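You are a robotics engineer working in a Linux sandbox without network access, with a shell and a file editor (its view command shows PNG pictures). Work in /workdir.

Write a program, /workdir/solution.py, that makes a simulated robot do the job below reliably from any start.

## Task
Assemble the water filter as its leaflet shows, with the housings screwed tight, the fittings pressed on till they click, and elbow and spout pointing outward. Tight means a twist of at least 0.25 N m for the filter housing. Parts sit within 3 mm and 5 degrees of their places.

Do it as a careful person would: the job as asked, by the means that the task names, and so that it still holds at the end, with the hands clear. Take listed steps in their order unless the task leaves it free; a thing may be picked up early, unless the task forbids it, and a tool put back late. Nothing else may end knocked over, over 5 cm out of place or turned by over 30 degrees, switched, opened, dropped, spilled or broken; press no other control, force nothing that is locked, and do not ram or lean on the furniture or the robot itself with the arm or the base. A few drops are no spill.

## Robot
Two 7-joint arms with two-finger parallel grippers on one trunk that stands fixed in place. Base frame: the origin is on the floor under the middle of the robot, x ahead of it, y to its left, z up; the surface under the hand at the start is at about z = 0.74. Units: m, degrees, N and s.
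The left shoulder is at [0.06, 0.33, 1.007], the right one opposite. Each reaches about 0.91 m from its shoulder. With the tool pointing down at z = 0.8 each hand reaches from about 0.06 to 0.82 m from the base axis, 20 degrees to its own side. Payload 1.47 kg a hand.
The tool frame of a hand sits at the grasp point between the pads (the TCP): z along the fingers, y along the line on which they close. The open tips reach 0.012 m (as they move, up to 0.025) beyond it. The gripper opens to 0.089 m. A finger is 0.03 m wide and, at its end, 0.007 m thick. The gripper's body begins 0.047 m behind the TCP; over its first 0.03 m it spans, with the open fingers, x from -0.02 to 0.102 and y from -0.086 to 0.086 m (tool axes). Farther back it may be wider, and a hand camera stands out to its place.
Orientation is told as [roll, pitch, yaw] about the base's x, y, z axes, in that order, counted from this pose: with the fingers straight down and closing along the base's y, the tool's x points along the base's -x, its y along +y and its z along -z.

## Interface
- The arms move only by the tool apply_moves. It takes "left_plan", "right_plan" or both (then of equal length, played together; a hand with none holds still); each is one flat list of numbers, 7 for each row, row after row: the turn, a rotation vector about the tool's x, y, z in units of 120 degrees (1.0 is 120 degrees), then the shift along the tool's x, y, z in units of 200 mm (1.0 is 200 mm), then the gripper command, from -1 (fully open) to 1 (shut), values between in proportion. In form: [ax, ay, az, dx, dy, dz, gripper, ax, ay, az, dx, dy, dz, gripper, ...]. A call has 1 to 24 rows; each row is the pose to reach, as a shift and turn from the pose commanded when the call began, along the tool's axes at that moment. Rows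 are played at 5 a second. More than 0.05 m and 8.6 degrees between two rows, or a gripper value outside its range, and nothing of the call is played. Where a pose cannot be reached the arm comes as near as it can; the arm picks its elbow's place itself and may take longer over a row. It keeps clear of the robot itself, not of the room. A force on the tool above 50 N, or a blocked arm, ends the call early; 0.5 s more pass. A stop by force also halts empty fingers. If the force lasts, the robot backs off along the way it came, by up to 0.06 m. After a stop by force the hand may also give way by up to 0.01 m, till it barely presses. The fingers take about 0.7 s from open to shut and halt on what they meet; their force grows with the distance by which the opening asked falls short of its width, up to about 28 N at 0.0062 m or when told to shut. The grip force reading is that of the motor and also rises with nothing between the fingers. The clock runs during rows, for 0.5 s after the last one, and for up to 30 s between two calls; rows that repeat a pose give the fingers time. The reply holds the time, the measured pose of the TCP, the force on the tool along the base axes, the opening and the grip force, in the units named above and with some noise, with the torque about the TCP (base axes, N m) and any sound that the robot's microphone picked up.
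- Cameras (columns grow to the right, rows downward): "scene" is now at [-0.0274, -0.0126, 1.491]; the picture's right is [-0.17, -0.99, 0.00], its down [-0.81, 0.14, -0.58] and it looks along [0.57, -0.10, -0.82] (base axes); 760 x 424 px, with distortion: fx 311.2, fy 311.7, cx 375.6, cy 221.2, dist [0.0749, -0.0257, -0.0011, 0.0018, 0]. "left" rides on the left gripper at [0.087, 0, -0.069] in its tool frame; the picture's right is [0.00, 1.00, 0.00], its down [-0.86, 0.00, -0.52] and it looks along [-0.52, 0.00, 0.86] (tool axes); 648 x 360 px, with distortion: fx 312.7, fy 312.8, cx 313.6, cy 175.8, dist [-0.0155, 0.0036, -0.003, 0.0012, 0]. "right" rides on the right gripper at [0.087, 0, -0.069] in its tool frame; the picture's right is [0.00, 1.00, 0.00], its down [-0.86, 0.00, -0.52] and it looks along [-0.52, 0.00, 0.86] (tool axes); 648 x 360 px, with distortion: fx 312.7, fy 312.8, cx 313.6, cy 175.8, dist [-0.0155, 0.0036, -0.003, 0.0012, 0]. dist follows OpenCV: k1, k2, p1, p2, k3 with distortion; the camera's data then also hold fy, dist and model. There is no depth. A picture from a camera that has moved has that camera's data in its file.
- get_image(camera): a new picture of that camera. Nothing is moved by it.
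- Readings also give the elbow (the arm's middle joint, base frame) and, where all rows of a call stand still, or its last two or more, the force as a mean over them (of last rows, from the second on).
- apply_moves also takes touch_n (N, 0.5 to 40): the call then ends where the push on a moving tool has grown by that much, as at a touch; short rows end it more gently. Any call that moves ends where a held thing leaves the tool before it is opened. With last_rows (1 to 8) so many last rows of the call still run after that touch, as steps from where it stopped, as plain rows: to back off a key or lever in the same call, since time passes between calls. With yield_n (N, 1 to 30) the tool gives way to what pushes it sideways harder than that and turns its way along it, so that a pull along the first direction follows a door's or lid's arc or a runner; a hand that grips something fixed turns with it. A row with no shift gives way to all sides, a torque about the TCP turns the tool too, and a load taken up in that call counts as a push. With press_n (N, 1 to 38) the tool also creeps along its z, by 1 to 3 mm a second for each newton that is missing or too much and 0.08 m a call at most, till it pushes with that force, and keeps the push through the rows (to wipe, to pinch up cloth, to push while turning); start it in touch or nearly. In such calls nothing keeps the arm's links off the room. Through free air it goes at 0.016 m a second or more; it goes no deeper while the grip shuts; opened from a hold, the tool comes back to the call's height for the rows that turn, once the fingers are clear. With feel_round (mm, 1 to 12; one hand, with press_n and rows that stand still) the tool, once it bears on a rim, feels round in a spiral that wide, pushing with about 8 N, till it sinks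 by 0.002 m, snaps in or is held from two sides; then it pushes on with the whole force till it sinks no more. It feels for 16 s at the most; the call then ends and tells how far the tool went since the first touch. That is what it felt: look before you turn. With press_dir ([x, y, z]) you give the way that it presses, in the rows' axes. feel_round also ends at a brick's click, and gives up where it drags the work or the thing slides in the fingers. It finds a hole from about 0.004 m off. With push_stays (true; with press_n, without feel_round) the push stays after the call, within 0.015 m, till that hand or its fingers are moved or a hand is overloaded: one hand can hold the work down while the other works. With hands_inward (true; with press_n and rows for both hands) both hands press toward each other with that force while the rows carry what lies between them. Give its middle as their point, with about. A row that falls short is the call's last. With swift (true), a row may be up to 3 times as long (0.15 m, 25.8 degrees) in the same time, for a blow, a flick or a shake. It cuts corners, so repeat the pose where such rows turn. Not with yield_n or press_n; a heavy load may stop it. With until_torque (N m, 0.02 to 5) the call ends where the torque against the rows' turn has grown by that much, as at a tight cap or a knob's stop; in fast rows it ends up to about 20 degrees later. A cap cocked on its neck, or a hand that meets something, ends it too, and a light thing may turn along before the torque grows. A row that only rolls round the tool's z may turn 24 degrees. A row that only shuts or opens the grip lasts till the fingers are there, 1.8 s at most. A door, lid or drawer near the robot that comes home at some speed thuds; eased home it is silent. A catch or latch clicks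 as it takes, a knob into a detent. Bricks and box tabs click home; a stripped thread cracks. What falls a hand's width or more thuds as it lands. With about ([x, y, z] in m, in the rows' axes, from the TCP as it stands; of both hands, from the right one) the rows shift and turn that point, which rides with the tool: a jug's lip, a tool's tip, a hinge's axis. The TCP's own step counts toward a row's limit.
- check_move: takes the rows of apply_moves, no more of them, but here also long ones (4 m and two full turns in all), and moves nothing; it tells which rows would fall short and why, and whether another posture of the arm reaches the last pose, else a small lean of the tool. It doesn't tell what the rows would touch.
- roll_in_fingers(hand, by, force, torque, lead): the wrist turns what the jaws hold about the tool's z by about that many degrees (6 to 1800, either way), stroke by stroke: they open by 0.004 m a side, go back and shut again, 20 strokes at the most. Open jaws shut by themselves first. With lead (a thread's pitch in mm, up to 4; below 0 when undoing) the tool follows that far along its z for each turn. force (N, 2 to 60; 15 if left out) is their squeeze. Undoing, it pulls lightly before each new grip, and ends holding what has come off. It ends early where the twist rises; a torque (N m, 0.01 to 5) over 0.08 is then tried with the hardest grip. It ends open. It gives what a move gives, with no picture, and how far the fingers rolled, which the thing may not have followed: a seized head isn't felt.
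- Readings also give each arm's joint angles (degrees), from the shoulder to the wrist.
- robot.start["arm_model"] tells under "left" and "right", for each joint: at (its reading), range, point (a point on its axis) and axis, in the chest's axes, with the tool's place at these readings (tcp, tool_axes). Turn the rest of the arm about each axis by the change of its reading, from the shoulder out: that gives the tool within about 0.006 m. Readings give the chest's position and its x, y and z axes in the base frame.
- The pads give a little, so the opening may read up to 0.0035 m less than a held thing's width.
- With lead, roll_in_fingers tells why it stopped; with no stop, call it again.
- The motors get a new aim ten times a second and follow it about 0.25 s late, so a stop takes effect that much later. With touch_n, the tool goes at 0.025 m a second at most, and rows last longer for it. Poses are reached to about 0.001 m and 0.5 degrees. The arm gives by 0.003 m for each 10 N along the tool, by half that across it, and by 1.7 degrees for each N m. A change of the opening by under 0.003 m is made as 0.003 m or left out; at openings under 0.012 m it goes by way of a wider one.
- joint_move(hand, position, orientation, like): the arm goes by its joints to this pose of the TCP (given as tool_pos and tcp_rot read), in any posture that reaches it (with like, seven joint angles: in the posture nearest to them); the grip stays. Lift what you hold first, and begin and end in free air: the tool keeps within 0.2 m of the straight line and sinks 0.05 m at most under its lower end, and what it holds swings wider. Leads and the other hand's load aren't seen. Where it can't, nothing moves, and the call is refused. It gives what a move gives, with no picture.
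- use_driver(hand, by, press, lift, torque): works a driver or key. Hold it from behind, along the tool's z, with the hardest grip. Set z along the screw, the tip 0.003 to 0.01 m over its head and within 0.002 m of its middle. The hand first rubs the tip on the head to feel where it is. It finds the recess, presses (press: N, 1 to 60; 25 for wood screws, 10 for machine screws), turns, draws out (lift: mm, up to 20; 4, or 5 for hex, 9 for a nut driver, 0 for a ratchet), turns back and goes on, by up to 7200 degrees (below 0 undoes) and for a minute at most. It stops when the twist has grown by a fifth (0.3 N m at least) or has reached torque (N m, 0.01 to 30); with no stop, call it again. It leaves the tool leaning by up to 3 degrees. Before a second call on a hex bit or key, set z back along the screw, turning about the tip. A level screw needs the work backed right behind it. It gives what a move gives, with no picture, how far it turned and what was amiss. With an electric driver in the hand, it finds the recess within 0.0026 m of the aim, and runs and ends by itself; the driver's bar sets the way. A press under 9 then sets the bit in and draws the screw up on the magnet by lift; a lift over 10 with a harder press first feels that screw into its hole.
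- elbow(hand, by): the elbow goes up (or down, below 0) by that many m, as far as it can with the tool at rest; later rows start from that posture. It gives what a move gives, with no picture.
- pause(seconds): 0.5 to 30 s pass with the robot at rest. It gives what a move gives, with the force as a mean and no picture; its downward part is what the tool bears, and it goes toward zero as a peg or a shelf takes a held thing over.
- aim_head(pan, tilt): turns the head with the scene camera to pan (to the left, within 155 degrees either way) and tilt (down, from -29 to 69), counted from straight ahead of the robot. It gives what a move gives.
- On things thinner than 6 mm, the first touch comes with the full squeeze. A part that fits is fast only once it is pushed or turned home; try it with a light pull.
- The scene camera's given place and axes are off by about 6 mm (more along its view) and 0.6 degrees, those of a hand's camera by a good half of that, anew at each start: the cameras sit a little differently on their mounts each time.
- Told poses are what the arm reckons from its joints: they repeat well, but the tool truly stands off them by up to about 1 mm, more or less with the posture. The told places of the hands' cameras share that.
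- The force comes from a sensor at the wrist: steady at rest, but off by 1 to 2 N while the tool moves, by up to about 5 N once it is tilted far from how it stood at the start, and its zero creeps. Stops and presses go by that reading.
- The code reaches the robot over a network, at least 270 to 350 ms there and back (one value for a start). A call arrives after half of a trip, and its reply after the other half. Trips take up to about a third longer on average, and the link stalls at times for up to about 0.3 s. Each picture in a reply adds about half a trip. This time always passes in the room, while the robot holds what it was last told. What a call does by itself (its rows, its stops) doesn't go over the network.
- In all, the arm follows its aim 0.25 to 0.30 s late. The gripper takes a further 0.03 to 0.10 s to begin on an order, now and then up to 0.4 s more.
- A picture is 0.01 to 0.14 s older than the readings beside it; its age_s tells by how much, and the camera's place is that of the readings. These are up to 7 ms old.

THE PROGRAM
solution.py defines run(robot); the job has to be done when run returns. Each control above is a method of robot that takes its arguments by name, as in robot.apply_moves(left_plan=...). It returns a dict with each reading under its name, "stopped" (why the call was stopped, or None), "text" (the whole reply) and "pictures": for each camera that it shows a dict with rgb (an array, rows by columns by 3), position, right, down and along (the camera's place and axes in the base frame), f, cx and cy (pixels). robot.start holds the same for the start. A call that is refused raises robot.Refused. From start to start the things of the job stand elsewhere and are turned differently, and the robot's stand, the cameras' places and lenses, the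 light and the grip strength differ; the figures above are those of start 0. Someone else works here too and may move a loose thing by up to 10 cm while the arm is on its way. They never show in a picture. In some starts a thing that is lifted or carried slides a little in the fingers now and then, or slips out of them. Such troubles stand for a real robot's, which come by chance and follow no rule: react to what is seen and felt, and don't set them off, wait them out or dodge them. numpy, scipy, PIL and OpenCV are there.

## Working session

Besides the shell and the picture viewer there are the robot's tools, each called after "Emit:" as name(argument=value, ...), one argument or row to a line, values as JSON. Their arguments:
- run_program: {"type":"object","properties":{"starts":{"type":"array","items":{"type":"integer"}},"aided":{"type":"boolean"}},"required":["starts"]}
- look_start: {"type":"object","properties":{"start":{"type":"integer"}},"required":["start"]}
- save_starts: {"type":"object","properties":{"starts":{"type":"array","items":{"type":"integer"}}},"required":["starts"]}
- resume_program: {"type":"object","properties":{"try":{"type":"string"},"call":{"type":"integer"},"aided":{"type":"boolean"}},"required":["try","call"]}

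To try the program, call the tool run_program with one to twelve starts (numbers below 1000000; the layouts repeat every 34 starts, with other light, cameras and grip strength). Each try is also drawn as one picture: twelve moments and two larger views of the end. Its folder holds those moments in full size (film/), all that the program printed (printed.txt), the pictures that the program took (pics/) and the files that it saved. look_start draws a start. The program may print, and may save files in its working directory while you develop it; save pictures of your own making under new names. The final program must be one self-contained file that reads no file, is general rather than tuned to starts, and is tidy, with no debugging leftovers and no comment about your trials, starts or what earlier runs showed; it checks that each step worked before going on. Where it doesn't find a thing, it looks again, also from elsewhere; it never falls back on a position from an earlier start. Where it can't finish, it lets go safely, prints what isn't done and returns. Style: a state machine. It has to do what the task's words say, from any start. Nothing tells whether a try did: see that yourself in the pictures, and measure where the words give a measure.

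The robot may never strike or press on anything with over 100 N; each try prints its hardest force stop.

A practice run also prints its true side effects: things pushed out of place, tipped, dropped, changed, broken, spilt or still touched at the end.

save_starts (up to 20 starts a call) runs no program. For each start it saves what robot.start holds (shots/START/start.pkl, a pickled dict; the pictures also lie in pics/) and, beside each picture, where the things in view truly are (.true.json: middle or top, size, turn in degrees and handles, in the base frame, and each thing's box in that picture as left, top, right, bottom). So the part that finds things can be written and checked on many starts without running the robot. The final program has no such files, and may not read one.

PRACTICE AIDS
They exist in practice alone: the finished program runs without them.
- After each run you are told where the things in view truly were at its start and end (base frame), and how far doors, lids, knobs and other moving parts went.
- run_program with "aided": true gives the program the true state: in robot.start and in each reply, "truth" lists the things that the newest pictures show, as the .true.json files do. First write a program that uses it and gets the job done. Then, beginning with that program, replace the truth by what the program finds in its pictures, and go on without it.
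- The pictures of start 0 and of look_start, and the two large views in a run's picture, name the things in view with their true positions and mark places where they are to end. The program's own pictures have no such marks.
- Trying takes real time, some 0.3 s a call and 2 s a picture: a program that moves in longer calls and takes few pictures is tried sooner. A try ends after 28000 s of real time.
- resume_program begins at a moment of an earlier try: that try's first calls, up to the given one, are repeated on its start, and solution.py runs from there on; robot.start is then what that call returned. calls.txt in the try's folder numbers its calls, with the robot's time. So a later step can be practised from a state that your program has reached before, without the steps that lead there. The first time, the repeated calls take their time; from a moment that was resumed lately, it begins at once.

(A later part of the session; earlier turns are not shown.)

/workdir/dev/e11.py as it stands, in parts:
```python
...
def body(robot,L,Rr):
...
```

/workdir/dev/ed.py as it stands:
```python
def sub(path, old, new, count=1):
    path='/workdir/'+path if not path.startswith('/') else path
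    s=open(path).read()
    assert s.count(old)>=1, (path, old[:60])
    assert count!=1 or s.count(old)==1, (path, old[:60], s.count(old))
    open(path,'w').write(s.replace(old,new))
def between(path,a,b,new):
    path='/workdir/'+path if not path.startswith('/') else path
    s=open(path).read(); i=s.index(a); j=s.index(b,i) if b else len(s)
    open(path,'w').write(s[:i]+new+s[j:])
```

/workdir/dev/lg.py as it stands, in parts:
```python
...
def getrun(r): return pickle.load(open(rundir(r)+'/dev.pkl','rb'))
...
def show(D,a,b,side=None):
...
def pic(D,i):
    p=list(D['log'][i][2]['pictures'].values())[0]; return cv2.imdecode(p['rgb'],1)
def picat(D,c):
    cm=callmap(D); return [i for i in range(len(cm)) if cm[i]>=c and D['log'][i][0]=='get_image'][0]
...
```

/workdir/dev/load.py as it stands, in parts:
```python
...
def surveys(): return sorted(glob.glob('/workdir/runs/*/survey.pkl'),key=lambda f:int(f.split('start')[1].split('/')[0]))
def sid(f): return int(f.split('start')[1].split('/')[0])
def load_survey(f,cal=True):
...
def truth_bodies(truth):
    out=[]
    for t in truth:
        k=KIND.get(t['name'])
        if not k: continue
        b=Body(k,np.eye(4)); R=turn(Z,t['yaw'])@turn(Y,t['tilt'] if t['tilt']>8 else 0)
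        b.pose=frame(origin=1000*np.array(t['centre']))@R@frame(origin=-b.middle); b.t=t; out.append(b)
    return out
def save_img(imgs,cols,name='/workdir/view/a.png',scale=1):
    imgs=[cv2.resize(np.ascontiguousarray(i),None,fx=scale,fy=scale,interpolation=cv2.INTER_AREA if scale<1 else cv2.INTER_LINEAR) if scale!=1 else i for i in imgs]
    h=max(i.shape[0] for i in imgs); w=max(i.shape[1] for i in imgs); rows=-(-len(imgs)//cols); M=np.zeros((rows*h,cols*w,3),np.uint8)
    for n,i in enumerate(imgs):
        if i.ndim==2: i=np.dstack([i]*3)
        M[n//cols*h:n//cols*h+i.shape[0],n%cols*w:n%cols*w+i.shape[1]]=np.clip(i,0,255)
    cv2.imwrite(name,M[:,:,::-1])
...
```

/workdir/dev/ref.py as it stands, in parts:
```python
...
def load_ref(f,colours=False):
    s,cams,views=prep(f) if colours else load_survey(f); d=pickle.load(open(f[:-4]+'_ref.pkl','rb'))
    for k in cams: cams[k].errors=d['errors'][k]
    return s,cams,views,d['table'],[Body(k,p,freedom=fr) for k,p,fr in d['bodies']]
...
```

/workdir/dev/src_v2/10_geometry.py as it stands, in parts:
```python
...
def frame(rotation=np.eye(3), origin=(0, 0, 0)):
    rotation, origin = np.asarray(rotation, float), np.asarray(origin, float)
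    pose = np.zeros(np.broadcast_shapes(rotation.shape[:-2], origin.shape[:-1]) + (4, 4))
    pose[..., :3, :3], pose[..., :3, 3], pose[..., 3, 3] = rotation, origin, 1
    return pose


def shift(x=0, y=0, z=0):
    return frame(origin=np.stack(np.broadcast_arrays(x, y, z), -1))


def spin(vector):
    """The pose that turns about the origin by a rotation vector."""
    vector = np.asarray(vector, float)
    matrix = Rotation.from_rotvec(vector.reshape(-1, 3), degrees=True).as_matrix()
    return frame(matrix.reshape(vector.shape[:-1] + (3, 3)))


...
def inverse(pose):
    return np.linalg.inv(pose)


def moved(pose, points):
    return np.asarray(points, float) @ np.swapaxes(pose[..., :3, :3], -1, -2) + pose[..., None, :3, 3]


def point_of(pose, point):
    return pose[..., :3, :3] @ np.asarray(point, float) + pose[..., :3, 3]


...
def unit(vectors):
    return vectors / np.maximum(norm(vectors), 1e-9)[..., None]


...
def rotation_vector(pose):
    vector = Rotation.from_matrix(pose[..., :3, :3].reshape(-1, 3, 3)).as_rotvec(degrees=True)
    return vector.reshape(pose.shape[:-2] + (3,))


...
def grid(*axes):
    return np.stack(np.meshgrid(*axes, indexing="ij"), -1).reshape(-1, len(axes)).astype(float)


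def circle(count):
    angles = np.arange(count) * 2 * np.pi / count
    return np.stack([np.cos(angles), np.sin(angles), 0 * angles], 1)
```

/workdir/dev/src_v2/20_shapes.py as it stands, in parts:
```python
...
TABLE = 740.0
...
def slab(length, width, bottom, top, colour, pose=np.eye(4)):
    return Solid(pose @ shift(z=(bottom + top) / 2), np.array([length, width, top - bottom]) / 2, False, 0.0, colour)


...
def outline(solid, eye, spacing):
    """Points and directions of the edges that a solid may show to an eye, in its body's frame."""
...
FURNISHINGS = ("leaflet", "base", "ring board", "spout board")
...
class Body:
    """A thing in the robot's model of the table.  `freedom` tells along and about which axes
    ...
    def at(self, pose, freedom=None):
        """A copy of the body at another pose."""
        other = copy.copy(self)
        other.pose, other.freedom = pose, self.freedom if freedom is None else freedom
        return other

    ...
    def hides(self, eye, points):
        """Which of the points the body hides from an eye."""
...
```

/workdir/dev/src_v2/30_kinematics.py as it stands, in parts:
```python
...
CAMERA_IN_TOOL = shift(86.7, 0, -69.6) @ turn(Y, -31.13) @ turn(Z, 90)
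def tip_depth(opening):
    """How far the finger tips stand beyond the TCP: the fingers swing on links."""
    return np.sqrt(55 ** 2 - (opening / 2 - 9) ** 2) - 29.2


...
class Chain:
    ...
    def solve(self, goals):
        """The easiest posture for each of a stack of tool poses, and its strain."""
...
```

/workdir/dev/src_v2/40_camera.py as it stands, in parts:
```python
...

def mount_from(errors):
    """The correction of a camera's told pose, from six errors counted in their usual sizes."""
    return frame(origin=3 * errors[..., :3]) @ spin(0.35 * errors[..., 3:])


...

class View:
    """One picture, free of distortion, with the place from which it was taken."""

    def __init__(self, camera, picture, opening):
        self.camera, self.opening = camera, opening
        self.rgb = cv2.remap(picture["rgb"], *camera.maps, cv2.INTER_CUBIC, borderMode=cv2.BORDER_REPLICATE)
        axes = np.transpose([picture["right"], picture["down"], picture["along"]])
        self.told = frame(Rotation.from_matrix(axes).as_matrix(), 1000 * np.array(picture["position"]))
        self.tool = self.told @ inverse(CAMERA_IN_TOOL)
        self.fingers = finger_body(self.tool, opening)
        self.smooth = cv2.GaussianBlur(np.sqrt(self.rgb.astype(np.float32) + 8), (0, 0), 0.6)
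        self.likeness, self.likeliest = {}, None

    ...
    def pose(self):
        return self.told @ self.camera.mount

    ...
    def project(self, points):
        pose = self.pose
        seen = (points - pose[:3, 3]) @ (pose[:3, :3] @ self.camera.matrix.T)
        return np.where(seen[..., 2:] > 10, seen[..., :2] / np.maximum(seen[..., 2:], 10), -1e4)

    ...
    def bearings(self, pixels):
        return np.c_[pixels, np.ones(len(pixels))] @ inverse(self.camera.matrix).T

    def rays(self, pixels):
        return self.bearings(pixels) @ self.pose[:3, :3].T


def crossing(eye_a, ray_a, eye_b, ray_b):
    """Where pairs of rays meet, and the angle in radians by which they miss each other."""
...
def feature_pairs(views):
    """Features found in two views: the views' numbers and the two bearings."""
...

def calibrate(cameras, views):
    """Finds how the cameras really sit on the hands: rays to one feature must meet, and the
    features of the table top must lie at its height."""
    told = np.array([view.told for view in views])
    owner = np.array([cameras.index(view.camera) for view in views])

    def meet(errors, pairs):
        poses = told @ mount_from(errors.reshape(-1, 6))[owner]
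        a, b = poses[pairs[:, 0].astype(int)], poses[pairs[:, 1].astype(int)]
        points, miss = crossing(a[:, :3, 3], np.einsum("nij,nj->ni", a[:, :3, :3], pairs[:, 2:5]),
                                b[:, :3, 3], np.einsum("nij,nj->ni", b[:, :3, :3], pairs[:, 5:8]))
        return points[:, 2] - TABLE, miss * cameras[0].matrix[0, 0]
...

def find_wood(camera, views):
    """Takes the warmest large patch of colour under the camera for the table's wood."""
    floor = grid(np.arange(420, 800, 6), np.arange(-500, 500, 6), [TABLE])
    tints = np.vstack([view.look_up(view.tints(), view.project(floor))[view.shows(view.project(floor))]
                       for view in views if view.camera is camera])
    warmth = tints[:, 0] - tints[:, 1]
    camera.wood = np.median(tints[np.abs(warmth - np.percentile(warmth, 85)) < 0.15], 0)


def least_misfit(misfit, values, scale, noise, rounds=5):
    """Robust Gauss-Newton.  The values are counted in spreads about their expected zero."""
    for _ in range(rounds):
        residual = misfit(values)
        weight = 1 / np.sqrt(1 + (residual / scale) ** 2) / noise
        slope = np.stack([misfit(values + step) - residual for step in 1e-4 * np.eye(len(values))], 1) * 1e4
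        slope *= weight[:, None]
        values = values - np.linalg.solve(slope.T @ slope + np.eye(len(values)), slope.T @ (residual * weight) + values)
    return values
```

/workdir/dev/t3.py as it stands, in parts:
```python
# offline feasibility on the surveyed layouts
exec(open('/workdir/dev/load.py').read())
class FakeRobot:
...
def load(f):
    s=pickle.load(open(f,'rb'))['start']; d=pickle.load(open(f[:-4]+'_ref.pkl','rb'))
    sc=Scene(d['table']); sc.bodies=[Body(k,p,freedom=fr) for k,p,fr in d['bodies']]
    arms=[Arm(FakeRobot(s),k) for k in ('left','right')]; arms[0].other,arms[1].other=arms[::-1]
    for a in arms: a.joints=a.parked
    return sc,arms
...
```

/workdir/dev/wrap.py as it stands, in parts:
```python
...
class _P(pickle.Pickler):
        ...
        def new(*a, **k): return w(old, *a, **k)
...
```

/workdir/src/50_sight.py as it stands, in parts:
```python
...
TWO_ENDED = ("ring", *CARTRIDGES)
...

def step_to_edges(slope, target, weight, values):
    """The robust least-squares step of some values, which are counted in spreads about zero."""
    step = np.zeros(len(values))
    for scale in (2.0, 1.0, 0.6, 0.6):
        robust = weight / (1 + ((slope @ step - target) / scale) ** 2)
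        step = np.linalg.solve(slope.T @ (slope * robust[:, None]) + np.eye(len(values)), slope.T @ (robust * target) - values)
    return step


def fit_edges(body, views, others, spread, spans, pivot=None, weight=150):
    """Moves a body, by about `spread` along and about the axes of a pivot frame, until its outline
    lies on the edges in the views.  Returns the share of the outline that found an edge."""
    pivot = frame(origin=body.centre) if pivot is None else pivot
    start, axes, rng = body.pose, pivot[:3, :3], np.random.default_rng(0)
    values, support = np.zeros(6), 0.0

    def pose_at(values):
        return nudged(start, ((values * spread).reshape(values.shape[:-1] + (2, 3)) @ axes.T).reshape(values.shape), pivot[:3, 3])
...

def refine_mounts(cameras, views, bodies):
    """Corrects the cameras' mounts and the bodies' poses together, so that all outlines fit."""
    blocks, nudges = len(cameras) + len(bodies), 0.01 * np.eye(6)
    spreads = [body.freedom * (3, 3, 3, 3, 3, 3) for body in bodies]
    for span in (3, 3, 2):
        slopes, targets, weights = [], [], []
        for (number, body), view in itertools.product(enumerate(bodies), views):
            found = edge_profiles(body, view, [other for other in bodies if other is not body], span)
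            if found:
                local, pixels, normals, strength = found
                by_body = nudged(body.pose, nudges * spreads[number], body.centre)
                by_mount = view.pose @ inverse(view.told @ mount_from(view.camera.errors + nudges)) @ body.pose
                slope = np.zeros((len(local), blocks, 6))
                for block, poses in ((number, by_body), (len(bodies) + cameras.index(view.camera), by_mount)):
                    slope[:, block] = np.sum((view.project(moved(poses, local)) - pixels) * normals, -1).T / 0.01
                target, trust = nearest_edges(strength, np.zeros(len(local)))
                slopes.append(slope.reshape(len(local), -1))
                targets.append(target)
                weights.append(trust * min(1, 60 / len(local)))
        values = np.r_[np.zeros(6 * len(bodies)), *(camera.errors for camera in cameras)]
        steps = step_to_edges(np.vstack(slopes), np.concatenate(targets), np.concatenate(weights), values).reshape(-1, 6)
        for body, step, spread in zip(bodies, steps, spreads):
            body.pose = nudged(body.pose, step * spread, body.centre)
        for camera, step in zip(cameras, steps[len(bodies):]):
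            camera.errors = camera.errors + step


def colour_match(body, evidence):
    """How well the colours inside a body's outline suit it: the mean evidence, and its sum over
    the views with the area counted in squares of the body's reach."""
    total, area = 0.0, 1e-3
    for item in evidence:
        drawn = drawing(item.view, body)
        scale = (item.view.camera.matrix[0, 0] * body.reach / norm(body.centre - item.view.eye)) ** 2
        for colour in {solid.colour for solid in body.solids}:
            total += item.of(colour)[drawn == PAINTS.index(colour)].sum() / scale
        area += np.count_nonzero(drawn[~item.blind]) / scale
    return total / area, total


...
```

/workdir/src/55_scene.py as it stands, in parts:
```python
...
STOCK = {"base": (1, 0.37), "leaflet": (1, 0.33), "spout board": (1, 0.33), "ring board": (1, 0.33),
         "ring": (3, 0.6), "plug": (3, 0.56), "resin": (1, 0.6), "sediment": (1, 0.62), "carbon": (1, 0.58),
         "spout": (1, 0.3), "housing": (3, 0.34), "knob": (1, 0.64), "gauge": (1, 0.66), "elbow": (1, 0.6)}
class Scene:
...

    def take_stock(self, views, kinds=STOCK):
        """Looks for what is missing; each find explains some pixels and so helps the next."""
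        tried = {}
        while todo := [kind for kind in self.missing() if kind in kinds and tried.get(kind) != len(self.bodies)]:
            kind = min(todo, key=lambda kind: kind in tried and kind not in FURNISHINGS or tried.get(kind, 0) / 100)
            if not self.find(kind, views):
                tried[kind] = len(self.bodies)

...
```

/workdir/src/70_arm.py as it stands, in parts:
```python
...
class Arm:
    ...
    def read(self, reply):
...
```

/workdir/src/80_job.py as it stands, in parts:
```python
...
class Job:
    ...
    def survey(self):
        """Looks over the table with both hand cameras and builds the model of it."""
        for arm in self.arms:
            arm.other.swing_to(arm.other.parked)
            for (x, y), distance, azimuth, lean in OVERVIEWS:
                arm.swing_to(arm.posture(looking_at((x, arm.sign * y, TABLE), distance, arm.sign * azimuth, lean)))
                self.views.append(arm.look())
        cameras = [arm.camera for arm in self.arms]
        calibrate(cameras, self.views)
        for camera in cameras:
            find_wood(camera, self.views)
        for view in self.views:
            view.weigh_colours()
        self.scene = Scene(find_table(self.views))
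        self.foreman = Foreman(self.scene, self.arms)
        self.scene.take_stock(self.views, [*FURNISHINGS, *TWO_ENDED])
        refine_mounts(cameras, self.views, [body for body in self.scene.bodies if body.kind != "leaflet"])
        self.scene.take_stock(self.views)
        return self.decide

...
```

View /workdir/view/a.png

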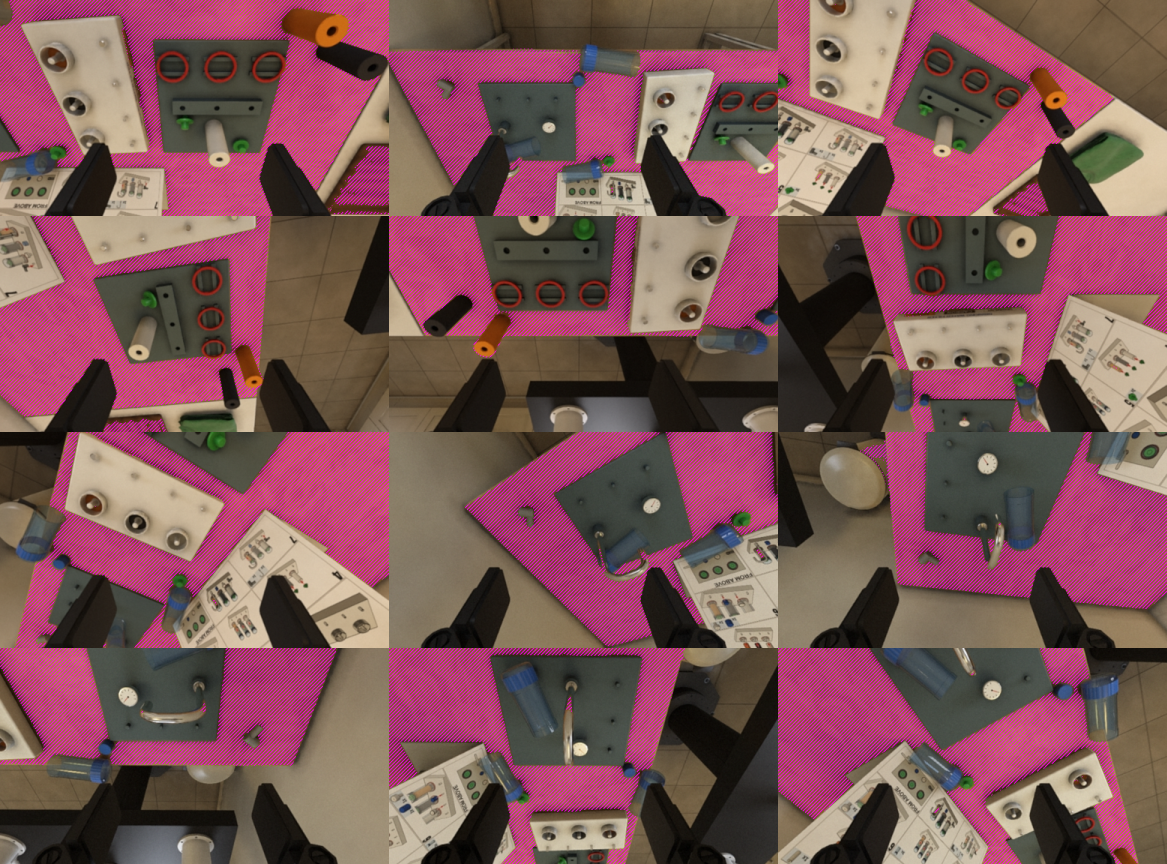

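```bash
cd /workdir && cat > /tmp/a.py <<'EOF'
exec(open('/workdir/dev/lg.py').read())
D=getrun('020_start46'); show(D,238,243,'left')
ims=[]
for c in (237,243,245,264):
    i=picat(D,c); im=pic(D,i); ims.append(im)
save_img(ims,2)
EOF
python /tmp/a.py
```

```text
238 apply 476s l 1r d[ 0.2 -0.7 -0.1] g1.00  [558.6 -18.6 829. ] [   9.     0.4 -150.4] F [ 0.2 -0.5  0.1] w9.9 gf28 
239 pause 477s l   [558.7 -18.6 828.9] [   9.     0.3 -150.4] F [ 0.2 -0.5  0. ] w9.9 gf28 
240 apply 480s l 12r d[-0.2 -2.4 17.8] g1.00 {'touch_n': 3} [559.5 -19.5 820.7] [   9.     0.3 -151. ] F [ 1.  -1.3  0.4] w9.9 gf28 , as far along as the tool got
241 apply 481s l 2r d[0.  2.4 0.1] g1.00 {'touch_n': 3} [559.5 -20.3 821.5] [   8.8    0.3 -150.9] F [-0.5  1.2  0.4] w9.9 gf28 
242 apply 482s l 1r d[0. 0. 0.] g0.57  [559.7 -21.  822.5] [   8.9    0.5 -150.9] F [-0.1 -1.1  2. ] w18.7 gf0 
243 apply 484s l 5r d[  0.   0. -60.] g0.57  [555.  -13.2 881.2] [   8.9    0.5 -150.9] F [ 0.3 -0.4  0. ] w18.7 gf0 
```

View /workdir/view/a.png

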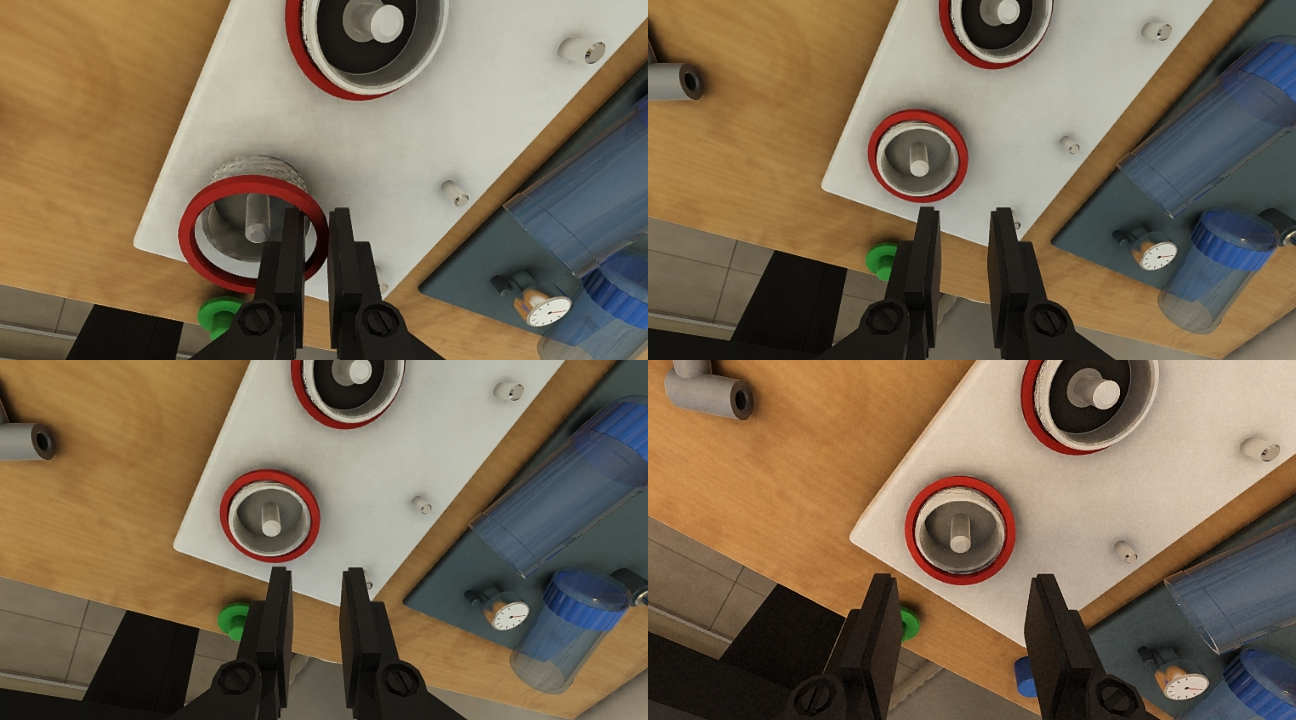

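```bash
cd /workdir
cat > /tmp/a.py <<'EOF'
exec(open('/workdir/dev/ref.py').read())
ims=[]
for f in (surveys()[0],surveys()[5]):
    s,cams,views,table,B=load_ref(f)
    for k in cams:
        V=[v for v in views if v.camera is cams[k]]
        m=np.median([v.rgb for v in V],0); im=np.clip(255*(m/255)**0.5*1.3,0,255).astype(np.uint8)
        v=V[1]; tip=tip_depth(v.opening); w=v.opening/2
        b=Body('f',v.tool,[slab(30,2,tip-30,tip,'black',shift(y=sg*(w+1))) for sg in (-1,1)])
        sc=3; big=cv2.resize(im,None,fx=sc,fy=sc,interpolation=cv2.INTER_CUBIC)
        eye=point_of(inverse(b.pose),v.eye); P=moved(b.pose,np.vstack([outline(s_,eye,2)[0] for s_ in b.solids])); P=P[~b.hides(v.eye,P)]
        for u in (v.project(P)+0.5)*sc-0.5: cv2.circle(big,(int(round(u[0])),int(round(u[1]))),1,(255,0,255),-1)
        ims.append(np.hstack([big[620:1080,320:640],big[620:1080,1260:1580]]))
save_img(ims,2)
EOF
python /tmp/a.py
```

```text
(no output)
```

View /workdir/view/a.png

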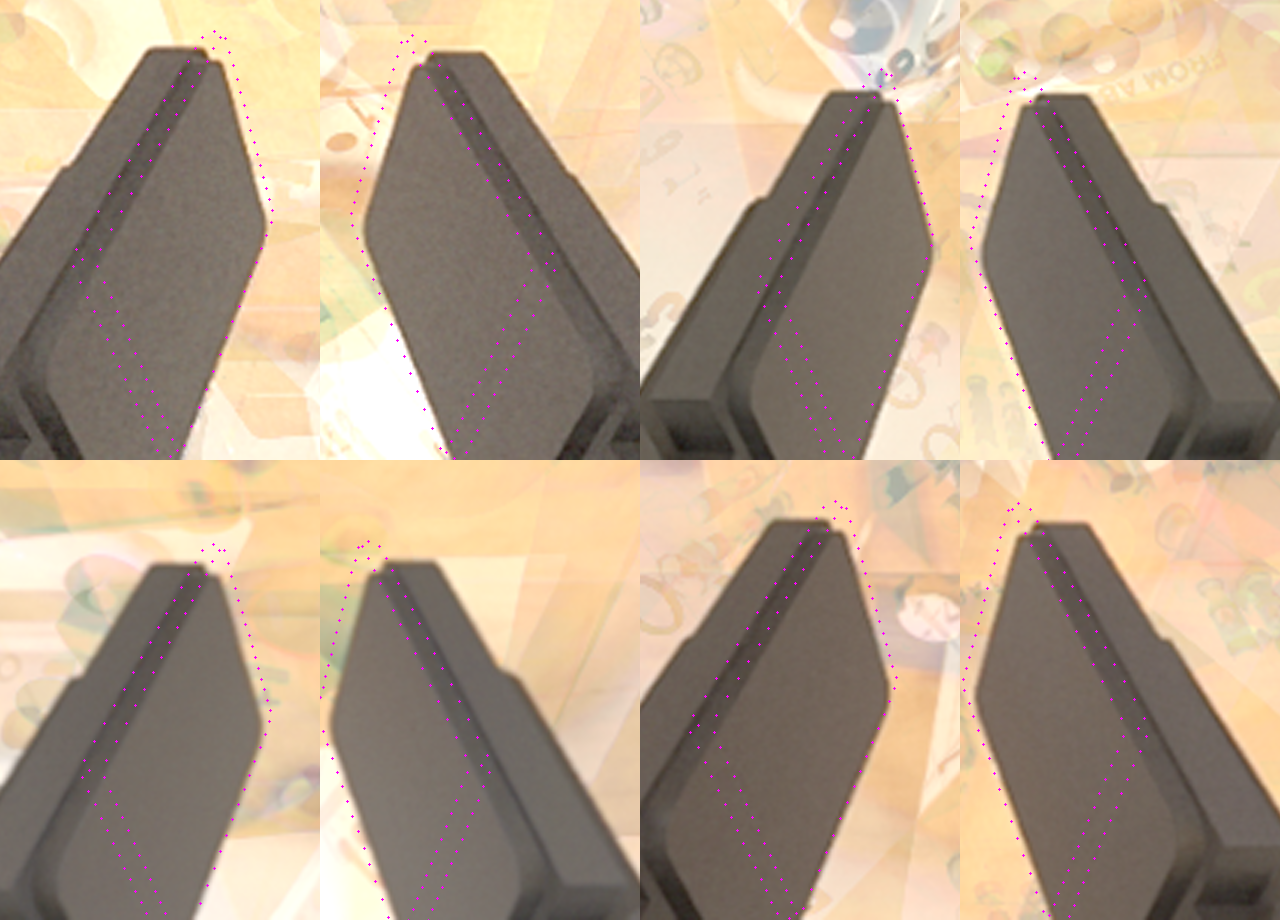

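```bash
cd /workdir && cat > /tmp/a.py <<'EOF'
exec(open('/workdir/dev/ref.py').read())
np.set_printoptions(precision=2)
S=[]
for f in surveys():
    s,cams,views,table,B=load_ref(f)
    for k in cams:
        V=[v for v in views if v.camera is cams[k]]
        v=copy.copy(V[1]); v.smooth=np.median([x.smooth for x in V],0); v.fingers=v.fingers.at(shift(z=9000)); v.rgb=None
        v.camera=copy.copy(v.camera); v.camera.maps=None; v.rel=inverse(v.tool)@v.told; S.append(v)
print(np.mean([v.rel[:3,3] for v in S],0),np.std([v.rel[:3,3] for v in S],0),[round(v.opening,1) for v in S][:4])
print('errors mean/std',np.mean([v.camera.errors for v in S],0)*[3,3,3,.35,.35,.35],np.std([v.camera.errors for v in S],0)*[3,3,3,.35,.35,.35])
def tips(v,g):
    a,b,d,t0,t1,gap=g; tip=tip_depth(v.opening); w=v.opening/2+gap
    return Body('tips',v.tool,[s for sg in (-1,1) for s in (slab(a,t1-t0,tip-17,tip,'black',shift(y=sg*(w+(t0+t1)/2))),slab(b,t0,tip-45,tip-d,'black',shift(y=sg*(w+t0/2))))])
def test(g,show=False):
    R=[]
    for v in S:
        b=tips(v,g); sup=fit_edges(b,[v],[],np.array([4,4,4,.05,.05,.05]),(20,5,2,2),v.tool@shift(z=10))
        R.append([sup,*(inverse(v.tool)@b.pose)[:3,3]])
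    R=np.array(R); print(g,'sup %.3f min %.2f'%(R[:,0].mean(),R[:,0].min()),R[:,1:].mean(0),R[:,1:].std(0),flush=True); return R
for g in ((30,28,1,2,7,0),(32,30,1,2,7,0),(32,30,1,1.5,7,0),(30,28,1,1.5,6.5,0),(30,28,1,2,7.5,0),(32,30,1,2,7.5,0),(32,30,1,2,7,0.5),(32,30,1,2,7,1),(32,30,0.5,2,7,0),(32,30,1.5,2,7,0),(32,31,1,2,7,0),(32,29,1,2,7,0)): test(g)
pickle.dump(S,open('/tmp/stills.pkl','wb'))
EOF
python /tmp/a.py
```

```text
[ 86.7   0.  -69.6] [0. 0. 0.] [88.8, 88.8, 88.7, 88.7]
errors mean/std [ 0.55  0.8  -0.58 -0.04 -0.   -0.09] [2.07 2.07 3.85 0.21 0.23 0.31]
(30, 28, 1, 2, 7, 0) sup 0.674 min 0.57 [ 0.62  0.5  -2.3 ] [0.5  0.43 0.78]
(32, 30, 1, 2, 7, 0) sup 0.720 min 0.57 [-0.03  0.5  -2.17] [0.51 0.44 0.98]
(32, 30, 1, 1.5, 7, 0) sup 0.633 min 0.48 [ 0.18  0.52 -2.3 ] [0.48 0.45 0.77]
(30, 28, 1, 1.5, 6.5, 0) sup 0.593 min 0.51 [ 1.06  0.53 -2.24] [0.52 0.44 0.77]
(30, 28, 1, 2, 7.5, 0) sup 0.655 min 0.48 [ 0.48  0.52 -2.08] [0.52 0.43 1.5 ]
(32, 30, 1, 2, 7.5, 0) sup 0.653 min 0.57 [-0.05  0.51 -2.28] [0.52 0.43 0.78]
(32, 30, 1, 2, 7, 0.5) sup 0.680 min 0.63 [-0.89  0.51 -1.42] [0.5  0.42 0.82]
(32, 30, 1, 2, 7, 1) sup 0.658 min 0.57 [-1.73  0.5  -0.18] [0.5  0.42 1.75]
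(32, 30, 0.5, 2, 7, 0) sup 0.723 min 0.55 [-0.03  0.51 -2.46] [0.54 0.42 1.46]
(32, 30, 1.5, 2, 7, 0) sup 0.717 min 0.65 [-0.    0.5  -1.85] [0.53 0.43 0.78]
(32, 31, 1, 2, 7, 0) sup 0.741 min 0.69 [-0.06  0.54 -2.35] [0.5  0.45 0.79]
(32, 29, 1, 2, 7, 0) sup 0.673 min 0.60 [ 0.01  0.51 -2.34] [0.51 0.43 0.79]
```

```bash
cd /workdir && cat > /tmp/a.py <<'EOF'
exec(open('/workdir/dev/load.py').read())
np.set_printoptions(precision=2)
S=pickle.load(open('/tmp/stills.pkl','rb'))
def fit(v,rim,start=None):
    rim=np.array(rim,float)+(0,v.opening/2,tip_depth(v.opening))
    lines=np.linspace(rim[:,0],rim[:,1],10,axis=1)
    lines=np.concatenate([lines,lines[:,::-1]*(1,-1,1)])
    px=v.project(moved(v.tool,lines)); n=unit(px[:,-1]-px[:,0])[:,None,::-1]*(1,-1)
    br=v.smooth.sum(2); off=np.zeros(3) if start is None else start
    for step,c in ((1.0,13),(0.25,5),(0.06,4))[(start is not None):]:
        bl=cv2.GaussianBlur(br,(0,0),0.3+step); T=off+step*grid(*[np.arange(-c,c+1)]*3)
        px=v.project(moved(v.tool,lines+T[:,None,None]))
        con=np.subtract(*(ndimage.map_coordinates(bl,np.moveaxis(px+s*n,-1,0)[::-1],order=1) for s in (0.8,-0.8)))
        k=np.argmax(con.sum((1,2))); off=T[k]
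    return off,con[k].mean(1)
def rim(g):
    a,b,d,t1,zz,xx=g
    return np.array([[(a,t1,-14),(a,t1,-1)],[(a,t1-0.7,0),(a,2.7,0)],[(b-2,0,-d),(2-b,0,-d)],[(-b,0,-6),(-b,0,-34)]])+(xx,0,zz)
g=np.array([16,15.5,1,7,-2.3,0]); t=time.time()
R=[fit(v,rim(g)) for v in S]; O=np.array([r[0] for r in R]); print(time.time()-t,O.mean(0),O.std(0),np.mean([r[1] for r in R],0))
for it in range(2):
  for i in range(4):
    ds=np.array([-.5,-.25,0,.25,.5])/(1+it); sc=[np.mean([fit(v,rim(g+d*np.eye(6)[i]),o)[1].mean() for v,o in zip(S[::2],O[::2])]) for d in ds]
    g[i]+=ds[np.argmax(sc)]; print(i,np.array(sc),g)
  R=[fit(v,rim(g)) for v in S]; O=np.array([r[0] for r in R]); print(O.mean(0),O.std(0),np.mean([r[1] for r in R],0),np.min([r[1] for r in R]))
print(rim(g)+O.mean(0)*(1,0,1))
EOF
python /tmp/a.py
```

```text
6.352771043777466 [-3.88  1.6   1.43] [7.21 9.03 7.04] [0.84 0.71 0.54 1.93 1.1  0.93 0.14 2.02]
0 [1.05 1.05 1.06 1.07 1.08] [16.5 15.5  1.   7.  -2.3  0. ]
1 [1.06 1.07 1.08 1.09 1.09] [16.5 16.   1.   7.  -2.3  0. ]
2 [1.09 1.09 1.09 1.08 1.08] [16.5 16.   0.5  7.  -2.3  0. ]
3 [1.09 1.09 1.09 1.08 1.06] [16.5  16.    0.5   6.75 -2.3   0.  ]
[-4.02  0.7  -0.25] [7.11 9.04 7.58] [0.69 0.85 0.52 2.07 0.92 0.99 0.29 1.87] -0.6035137
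0 [1.06 1.06 1.07 1.06 1.06] [16.5  16.    0.5   6.75 -2.3   0.  ]
1 [1.06 1.06 1.07 1.07 1.06] [16.5  16.12  0.5   6.75 -2.3   0.  ]
2 [1.06 1.07 1.07 1.06 1.06] [16.5  16.12  0.38  6.75 -2.3   0.  ]
3 [1.06 1.06 1.07 1.07 1.06] [16.5  16.12  0.38  6.75 -2.3   0.  ]
[-3.62  0.44  0.86] [ 6.26 10.09  7.04] [0.55 0.77 0.58 2.12 0.87 1.14 0.27 1.93] -0.7143502
[[[ 12.88   6.75 -15.44]
  [ 12.88   6.75  -2.44]]

 [[ 12.88   6.05  -1.44]
  [ 12.88   2.7   -1.44]]

 [[ 10.5    0.    -1.81]
  [-17.75   0.    -1.81]]

 [[-19.75   0.    -7.44]
  [-19.75   0.   -35.44]]]
```

```bash
cd /workdir && sed -i 's/for s in (0.8,-0.8)/for s in (-0.8,0.8)/' /tmp/a.py && python /tmp/a.py
```

```text
5.677518367767334 [-0.49  0.48 -1.69] [0.57 0.42 0.75] [8.74 9.17 1.61 2.15 9.57 9.   1.04 2.15]
0 [5.99 5.77 5.56 5.39 5.26] [15.5 15.5  1.   7.  -2.3  0. ]
1 [6.35 6.19 5.99 5.78 5.61] [15.5 15.   1.   7.  -2.3  0. ]
2 [6.79 6.5  6.35 6.3  6.29] [15.5 15.   0.5  7.  -2.3  0. ]
3 [6.16 6.43 6.79 7.13 7.38] [15.5 15.   0.5  7.5 -2.3  0. ]
[-0.67  0.51 -0.77] [0.5  0.41 0.75] [9.59 8.82 7.12 2.95 9.68 8.29 8.   3.08] 1.1517031
0 [7.64 7.51 7.38 7.25 7.13] [15.25 15.    0.5   7.5  -2.3   0.  ]
1 [7.87 7.76 7.64 7.51 7.38] [15.25 14.75  0.5   7.5  -2.3   0.  ]
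2 [8.16 8.03 7.87 7.69 7.49] [15.25 14.75  0.25  7.5  -2.3   0.  ]
3 [7.93 8.08 8.16 8.17 8.1 ] [15.25 14.75  0.25  7.62 -2.3   0.  ]
[-0.52  0.52 -0.83] [0.5  0.41 0.77] [9.66 9.34 8.07 4.6  9.66 9.05 8.69 4.6 ] 2.0274856
[[[ 14.73   7.62 -17.13]
  [ 14.73   7.62  -4.13]]

 [[ 14.73   6.92  -3.13]
  [ 14.73   2.7   -3.13]]

 [[ 12.23   0.    -3.38]
  [-13.27   0.    -3.38]]

 [[-15.27   0.    -9.13]
  [-15.27   0.   -37.13]]]
```

```bash
cd /workdir && cat > /tmp/b.py <<'EOF'
src=open('/tmp/a.py').read(); exec(src[:src.index('def rim(g)')])
from scipy.optimize import least_squares
def rim(g):
    a,b,b2,d,t1,gap,zz=g
    return np.array([[(a,t1,-14),(a,t1,-1.5)],[(a,t1-1,0),(a,gap+3,0)],[(b2-4,gap,-d),(3-b,gap,-d)],[(-b,gap,-7),(-b,gap,-34)]])+(0,0,zz)
def lines_of(v,g):
    r=rim(g)+(0,v.opening/2,tip_depth(v.opening)); L=np.linspace(r[:,0],r[:,1],10,axis=1); return np.concatenate([L,L[:,::-1]*(1,-1,1)])
g=np.array([15,15,15,.5,7.5,0,-3.1]); O=np.array([fit(v,rim(g))[0] for v in S]); M=[]
for v,o in zip(S,O):
    px=v.project(moved(v.tool,lines_of(v,g)+o)); n=unit(px[:,-1]-px[:,0])[:,None,::-1]*(1,-1); s=np.arange(-4,4.01,.1)
    P=px[...,None,:]+n[...,None,:]*s[:,None]; br=v.smooth.sum(2)
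    c=ndimage.map_coordinates(br,np.moveaxis(P-.8*n[...,None,:],-1,0)[::-1],order=3)-ndimage.map_coordinates(br,np.moveaxis(P+.8*n[...,None,:],-1,0)[::-1],order=3)
    M.append((px+n*s[c.argmax(-1)][...,None],n))
def res(x):
    g=np.r_[x[:2],x[1],x[2:6]]; O=x[6:].reshape(-1,3)
    return np.concatenate([np.sum((v.project(moved(v.tool,lines_of(v,g)+o))-m)*n,-1).ravel() for v,o,(m,n) in zip(S,O,M)]+[30*O.mean(0)[[0,2]],[30*(g[4]-g[5]-7)]])
r=least_squares(res,np.r_[g[:2],g[3:],O.ravel()],loss='soft_l1',f_scale=.3); x=r.x; print(x[:6],x[6:].reshape(-1,3).mean(0),x[6:].reshape(-1,3).std(0))
E=r.fun[:-3].reshape(len(S),8,10); print(np.median(E,0),np.median(np.abs(E)))
g=np.r_[x[:2],x[1],x[2:6]]; print(np.round(rim(g),1).tolist())
R=[fit(v,np.round(rim(g),1)) for v in S]; O=np.array([r[0] for r in R]); print(O.mean(0),O.std(0),np.mean([r[1] for r in R],0),np.abs(O-x[6:].reshape(-1,3)).max(0))
EOF
python /tmp/b.py
```

```text
[10.86 22.54 -1.8  10.41  3.41  1.14] [ 0.    0.51 -0.  ] [0.51 0.42 0.9 ]
[[ 0.07  0.11  0.12  0.09  0.08  0.06  0.03 -0.    0.01 -0.09]
 [ 0.06  0.02  0.05  0.1   0.13  0.13  0.08  0.07  0.07  0.02]
 [ 0.09  0.11  0.08  0.06  0.11  0.12  0.15  0.07  0.11 -0.1 ]
 [-0.28 -0.27 -0.37 -0.33 -0.42 -0.3  -0.13  4.49  4.52  4.53]
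 [-0.1  -0.04 -0.01 -0.02 -0.05 -0.   -0.04 -0.09 -0.1  -0.11]
 [-0.14 -0.1  -0.1  -0.1  -0.09 -0.05 -0.03 -0.07 -0.08 -0.02]
 [-0.28 -0.11 -0.06 -0.02 -0.08 -0.1  -0.06 -0.04 -0.05 -0.09]
 [ 4.61  4.59  4.57  0.05 -0.13 -0.24 -0.25 -0.19 -0.2  -0.27]] 0.16145814439120137
[[[10.9, 10.4, -12.9], [10.9, 10.4, -0.4]], [[10.9, 9.4, 1.1], [10.9, 6.4, 1.1]], [[18.5, 3.4, 2.9], [-19.5, 3.4, 2.9]], [[-22.5, 3.4, -5.9], [-22.5, 3.4, -32.9]]]
[ 0.01  0.52 -0.  ] [0.51 0.42 0.9 ] [9.73 9.25 5.98 6.18 9.71 9.19 6.19 6.04] [0.07 0.07 0.14]
```

```bash
cd /workdir && sed -i 's/(-b,gap,-34)/(-b,gap,-22)/; s/\[(-b,gap,-7)/[(-b,gap,-5)/; s/\[30\*(g\[4\]-g\[5\]-7)\]/[30*(g[4]-g[5]-7),10*(g[0]-15),10*(g[1]-15)]/; s/r.fun\[:-3\]/r.fun[:-5]/' /tmp/b.py && python /tmp/b.py
```

```text
[15.26 15.03 -0.96  7.21  0.21 -3.79] [ 0.    0.51 -0.  ] [0.5  0.43 0.78]
[[ 0.07  0.1   0.07  0.09  0.14  0.05  0.01 -0.01  0.03 -0.09]
 [ 0.09  0.04  0.07  0.1   0.12  0.12  0.06  0.05  0.08  0.03]
 [ 0.07  0.15  0.08  0.07  0.08  0.1   0.14  0.08  0.11 -0.1 ]
 [-0.02 -0.02 -0.06  0.01 -0.07 -0.07 -0.03 -0.11 -0.02  0.01]
 [-0.1   0.01  0.   -0.01 -0.05 -0.   -0.   -0.07 -0.09 -0.07]
 [-0.17 -0.14 -0.12 -0.12 -0.09 -0.07 -0.02 -0.07 -0.07 -0.03]
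 [-0.31 -0.12 -0.03 -0.02 -0.08 -0.11 -0.09 -0.04 -0.03 -0.1 ]
 [ 0.12  0.08  0.05  0.03  0.02  0.03  0.01  0.02  0.   -0.04]] 0.13367932572396884
[[[15.3, 7.2, -17.8], [15.3, 7.2, -5.3]], [[15.3, 6.2, -3.8], [15.3, 3.2, -3.8]], [[11.0, 0.2, -2.8], [-12.0, 0.2, -2.8]], [[-15.0, 0.2, -8.8], [-15.0, 0.2, -25.8]]]
[ 0.    0.52 -0.04] [0.5  0.43 0.79] [9.68 9.19 8.57 8.92 9.72 9.28 8.87 8.63] [0.04 0.03 0.13]
```

```bash
cd /workdir && rm -rf dev/src_v3 && cp -r src dev/src_v3 && cat > /tmp/e.py <<'EOF'
exec(open('/workdir/dev/ed.py').read())
f='src/40_camera.py'
between(f,'def mount_from(errors):','class View:','''# Edges of a finger that stand out against the table, counted from the middle of its tip's inner edge.
FINGER_EDGES = np.array([[(15.3, 7.2, -17.8), (15.3, 7.2, -5.3)], [(15.3, 6.2, -3.8), (15.3, 3.2, -3.8)],
                         [(11.0, 0.2, -2.8), (-12.0, 0.2, -2.8)], [(-15.0, 0.2, -8.8), (-15.0, 0.2, -25.8)]])


class Camera:
    """A hand camera, with its true pose in the tool frame and the colour in which it sees the table."""

    def __init__(self, picture):
        self.matrix = np.array([[picture["f"], 0, picture["cx"]],
                                [0, picture.get("fy", picture["f"]), picture["cy"]], [0, 0, 1]])
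        self.height, self.width = picture["rgb"].shape[:2]
        self.maps = cv2.initUndistortRectifyMap(self.matrix, np.array(picture.get("dist", np.zeros(5)), float),
                                                None, self.matrix, (self.width, self.height), cv2.CV_32FC1)
        self.mount, self.wood = CAMERA_IN_TOOL, None


''')
sub(f,'''        self.told = frame(Rotation.from_matrix(axes).as_matrix(), 1000 * np.array(picture["position"]))
        self.tool = self.told @ inverse(CAMERA_IN_TOOL)
''','''        self.tool = frame(Rotation.from_matrix(axes).as_matrix(), 1000 * np.array(picture["position"])) @ inverse(CAMERA_IN_TOOL)
''')
sub(f,'return self.told @ self.camera.mount','return self.tool @ self.camera.mount')
sub(f,'''
    def rays(self, pixels):
        return self.bearings(pixels) @ self.pose[:3, :3].T
''','')
between(f,'def calibrate(cameras, views):','def find_wood','''def place_mount(camera, views):
    """Finds where a camera really sits on the hand, from where its views show the open fingers."""
    view, brightness = views[0], np.median([view.smooth.sum(2) for view in views], 0)
    edges = np.linspace(*FINGER_EDGES.swapaxes(0, 1), 10, axis=1) + (0, view.opening / 2, tip_depth(view.opening))
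    edges, offset = np.concatenate([edges, edges[:, ::-1] * (1, -1, 1)]), np.zeros(3)
    pixels = view.project(moved(view.tool, edges))
    inward = unit(pixels[:, -1] - pixels[:, 0])[:, None, ::-1] * (0.8, -0.8)
    for step, count in ((1.0, 14), (0.25, 5), (0.06, 4)):
        blurred = cv2.GaussianBlur(brightness, (0, 0), 0.3 + step)
        trials = offset + step * grid(*[np.arange(-count, count + 1)] * 3)
        pixels = view.project(moved(view.tool, edges - trials[:, None, None]))
        outside, inside = (ndimage.map_coordinates(blurred, (pixels + side * inward).T[::-1], order=1, mode="nearest")
                           for side in (-1, 1))
        offset = trials[np.argmax(np.sum(outside - inside, (0, 1)))]
    camera.mount = frame(origin=offset) @ camera.mount


def aim_mounts(cameras, views):
    """Turns the cameras' mounts about the finger tips until the rays to each feature meet."""
    tools, mounts = np.array([view.tool for view in views]), np.array([camera.mount for camera in cameras])
    owner = np.array([cameras.index(view.camera) for view in views])

    def meet(turns):
        poses = tools @ (spin(turns.reshape(-1, 3)) @ mounts)[owner]
        a, b = poses[pairs[:, 0].astype(int)], poses[pairs[:, 1].astype(int)]
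        points, miss = crossing(a[:, :3, 3], np.einsum("nij,nj->ni", a[:, :3, :3], pairs[:, 2:5]),
                                b[:, :3, 3], np.einsum("nij,nj->ni", b[:, :3, :3], pairs[:, 5:8]))
        return points[:, 2] - TABLE, miss * cameras[0].matrix[0, 0]

    turns, pairs = np.zeros(3 * len(cameras)), feature_pairs(views)
    height, miss = meet(turns)
    pairs = pairs[(np.abs(miss) < 10) & (height > -25) & (height < 300)]
    for _ in range(3):
        miss = meet(turns)[1]
        slope = np.transpose([meet(turns + step)[1] - miss for step in 0.01 * np.eye(len(turns))]) / 0.01
        turns += robust_step(slope, -miss, np.ones(len(miss)), turns)
    for camera, mount in zip(cameras, spin(turns.reshape(-1, 3)) @ mounts):
        camera.mount = mount


''')
between(f,'\n\ndef least_misfit',None,'')
sub('src/10_geometry.py','''def circle(count):''','''def robust_step(slope, target, weight, values):
    """The robust least-squares step of some values, which are counted in spreads about zero."""
    step = np.zeros(len(values))
    for scale in (2.0, 1.0, 0.6, 0.6):
        robust = weight / (1 + ((slope @ step - target) / scale) ** 2)
        step = np.linalg.solve(slope.T @ (slope * robust[:, None]) + np.eye(len(values)), slope.T @ (robust * target) - values)
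    return step


def circle(count):''')
f='src/50_sight.py'
between(f,'def step_to_edges','def fit_edges','')
between(f,'def refine_mounts','def colour_match','')
sub(f,'step_to_edges','robust_step')
between('src/80_job.py','''        calibrate(cameras, self.views)''','''        for view in self.views:
            view.weigh''','''        for camera in cameras:
            own = [view for view in self.views if view.camera is camera]
            place_mount(camera, own)
            find_wood(camera, own)
        aim_mounts(cameras, self.views)
''')
sub('src/80_job.py','''        self.scene.take_stock(self.views, [*FURNISHINGS, *TWO_ENDED])
        refine_mounts(cameras, self.views, [body for body in self.scene.bodies if body.kind != "leaflet"])
''','')
sub('src/55_scene.py','views, kinds=STOCK):','views):')
sub('src/55_scene.py','if kind in kinds and tried','if tried')
sub('src/40_camera.py','''
                       for view in views if view.camera is camera])''',''' for view in views])''')
EOF
python /tmp/e.py; cat > /tmp/a.py <<'EOF'
exec(open('/workdir/dev/load.py').read())
np.set_printoptions(precision=2)
A=[];E=[]
for f in surveys():
    s,cams,views=load_survey(f,False); d=pickle.load(open(f[:-4]+'_ref.pkl','rb'))
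    ref={k:CAMERA_IN_TOOL@frame(origin=3*e[:3])@spin(.35*e[3:]) for k,e in d['errors'].items()}
    for c in cams.values(): place_mount(c,[v for v in views if v.camera is c])
    aim_mounts(list(cams.values()),views); new={k:c.mount for k,c in cams.items()}
    A.append([rotation_vector(new[k]@inverse(ref[k])) for k in cams]); out=[]
    for M in (ref,new):
        for k in cams: cams[k].mount=M[k]
        B=[b for b in truth_bodies(s['truth']) if b.t['tilt']<2]; sup=[];err=[]
        for b in B: sup.append(fit_edges(b,views,[o for o in B if o is not b],np.array([3,3,0,0,0,1.]),(5,3,2))); err.append(b.centre-1000*np.array(b.t['centre']))
        err=np.array(err)[[b.kind!='base' for b in B]]; out+=[np.mean(sup),*np.median(err,0)[:2]]
    E.append(out); print(sid(f),np.ravel(A[-1]),np.array(out),flush=True)
print(np.mean(A,0),np.std(A,0),np.mean(E,0),np.std(E,0))
EOF
python /tmp/a.py
```

```text
34 [-0.02 -0.   -0.05 -0.1  -0.3  -0.09] [ 0.84 -0.64 -0.62  0.79 -0.64 -0.71]
35 [-0.01  0.07  0.09 -0.2  -0.05  0.04] [ 0.81 -1.32 -0.5   0.79 -1.31 -0.56]
36 [ 0.17  0.04 -0.1  -0.12 -0.14 -0.17] [ 0.81  0.24  1.49  0.79 -0.2   1.61]
37 [ 0.04 -0.04 -0.15 -0.14 -0.01 -0.02] [ 0.84  0.42 -0.7   0.81  0.41 -0.95]
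38 [-0.02 -0.01 -0.05 -0.24 -0.05 -0.08] [ 0.81 -0.02 -1.47  0.77 -0.16 -1.37]
39 [ 0.01 -0.01 -0.13 -0.05 -0.04 -0.09] [ 0.76 -0.14 -0.16  0.72 -0.16 -0.17]
40 [-0.08  0.02 -0.02 -0.13 -0.02 -0.09] [ 0.83 -0.02  0.65  0.81 -0.12  0.71]
41 [-0.05  0.05  0.02 -0.16 -0.27 -0.13] [ 0.74 -0.62  0.03  0.72 -0.69 -0.1 ]
42 [-0.05  0.07 -0.12 -0.13 -0.05 -0.02] [0.77 0.03 1.54 0.73 0.06 1.76]
43 [-0.03 -0.05  0.07 -0.1   0.08 -0.03] [ 0.78 -0.21 -0.32  0.76 -0.3  -0.48]
44 [ 0.01  0.02  0.04 -0.11  0.13  0.08] [ 0.84 -1.8   0.28  0.77 -1.58  0.21]
45 [ 0.12 -0.09 -0.02 -0.02 -0.05  0.19] [ 0.79 -0.73 -1.4   0.7  -0.71 -1.49]
[[ 0.01  0.01 -0.03]
 [-0.12 -0.06 -0.03]] [[0.07 0.05 0.08]
 [0.06 0.12 0.1 ]] [ 0.8  -0.4  -0.1   0.76 -0.45 -0.13] [0.03 0.62 0.93 0.03 0.54 1.  ]
```

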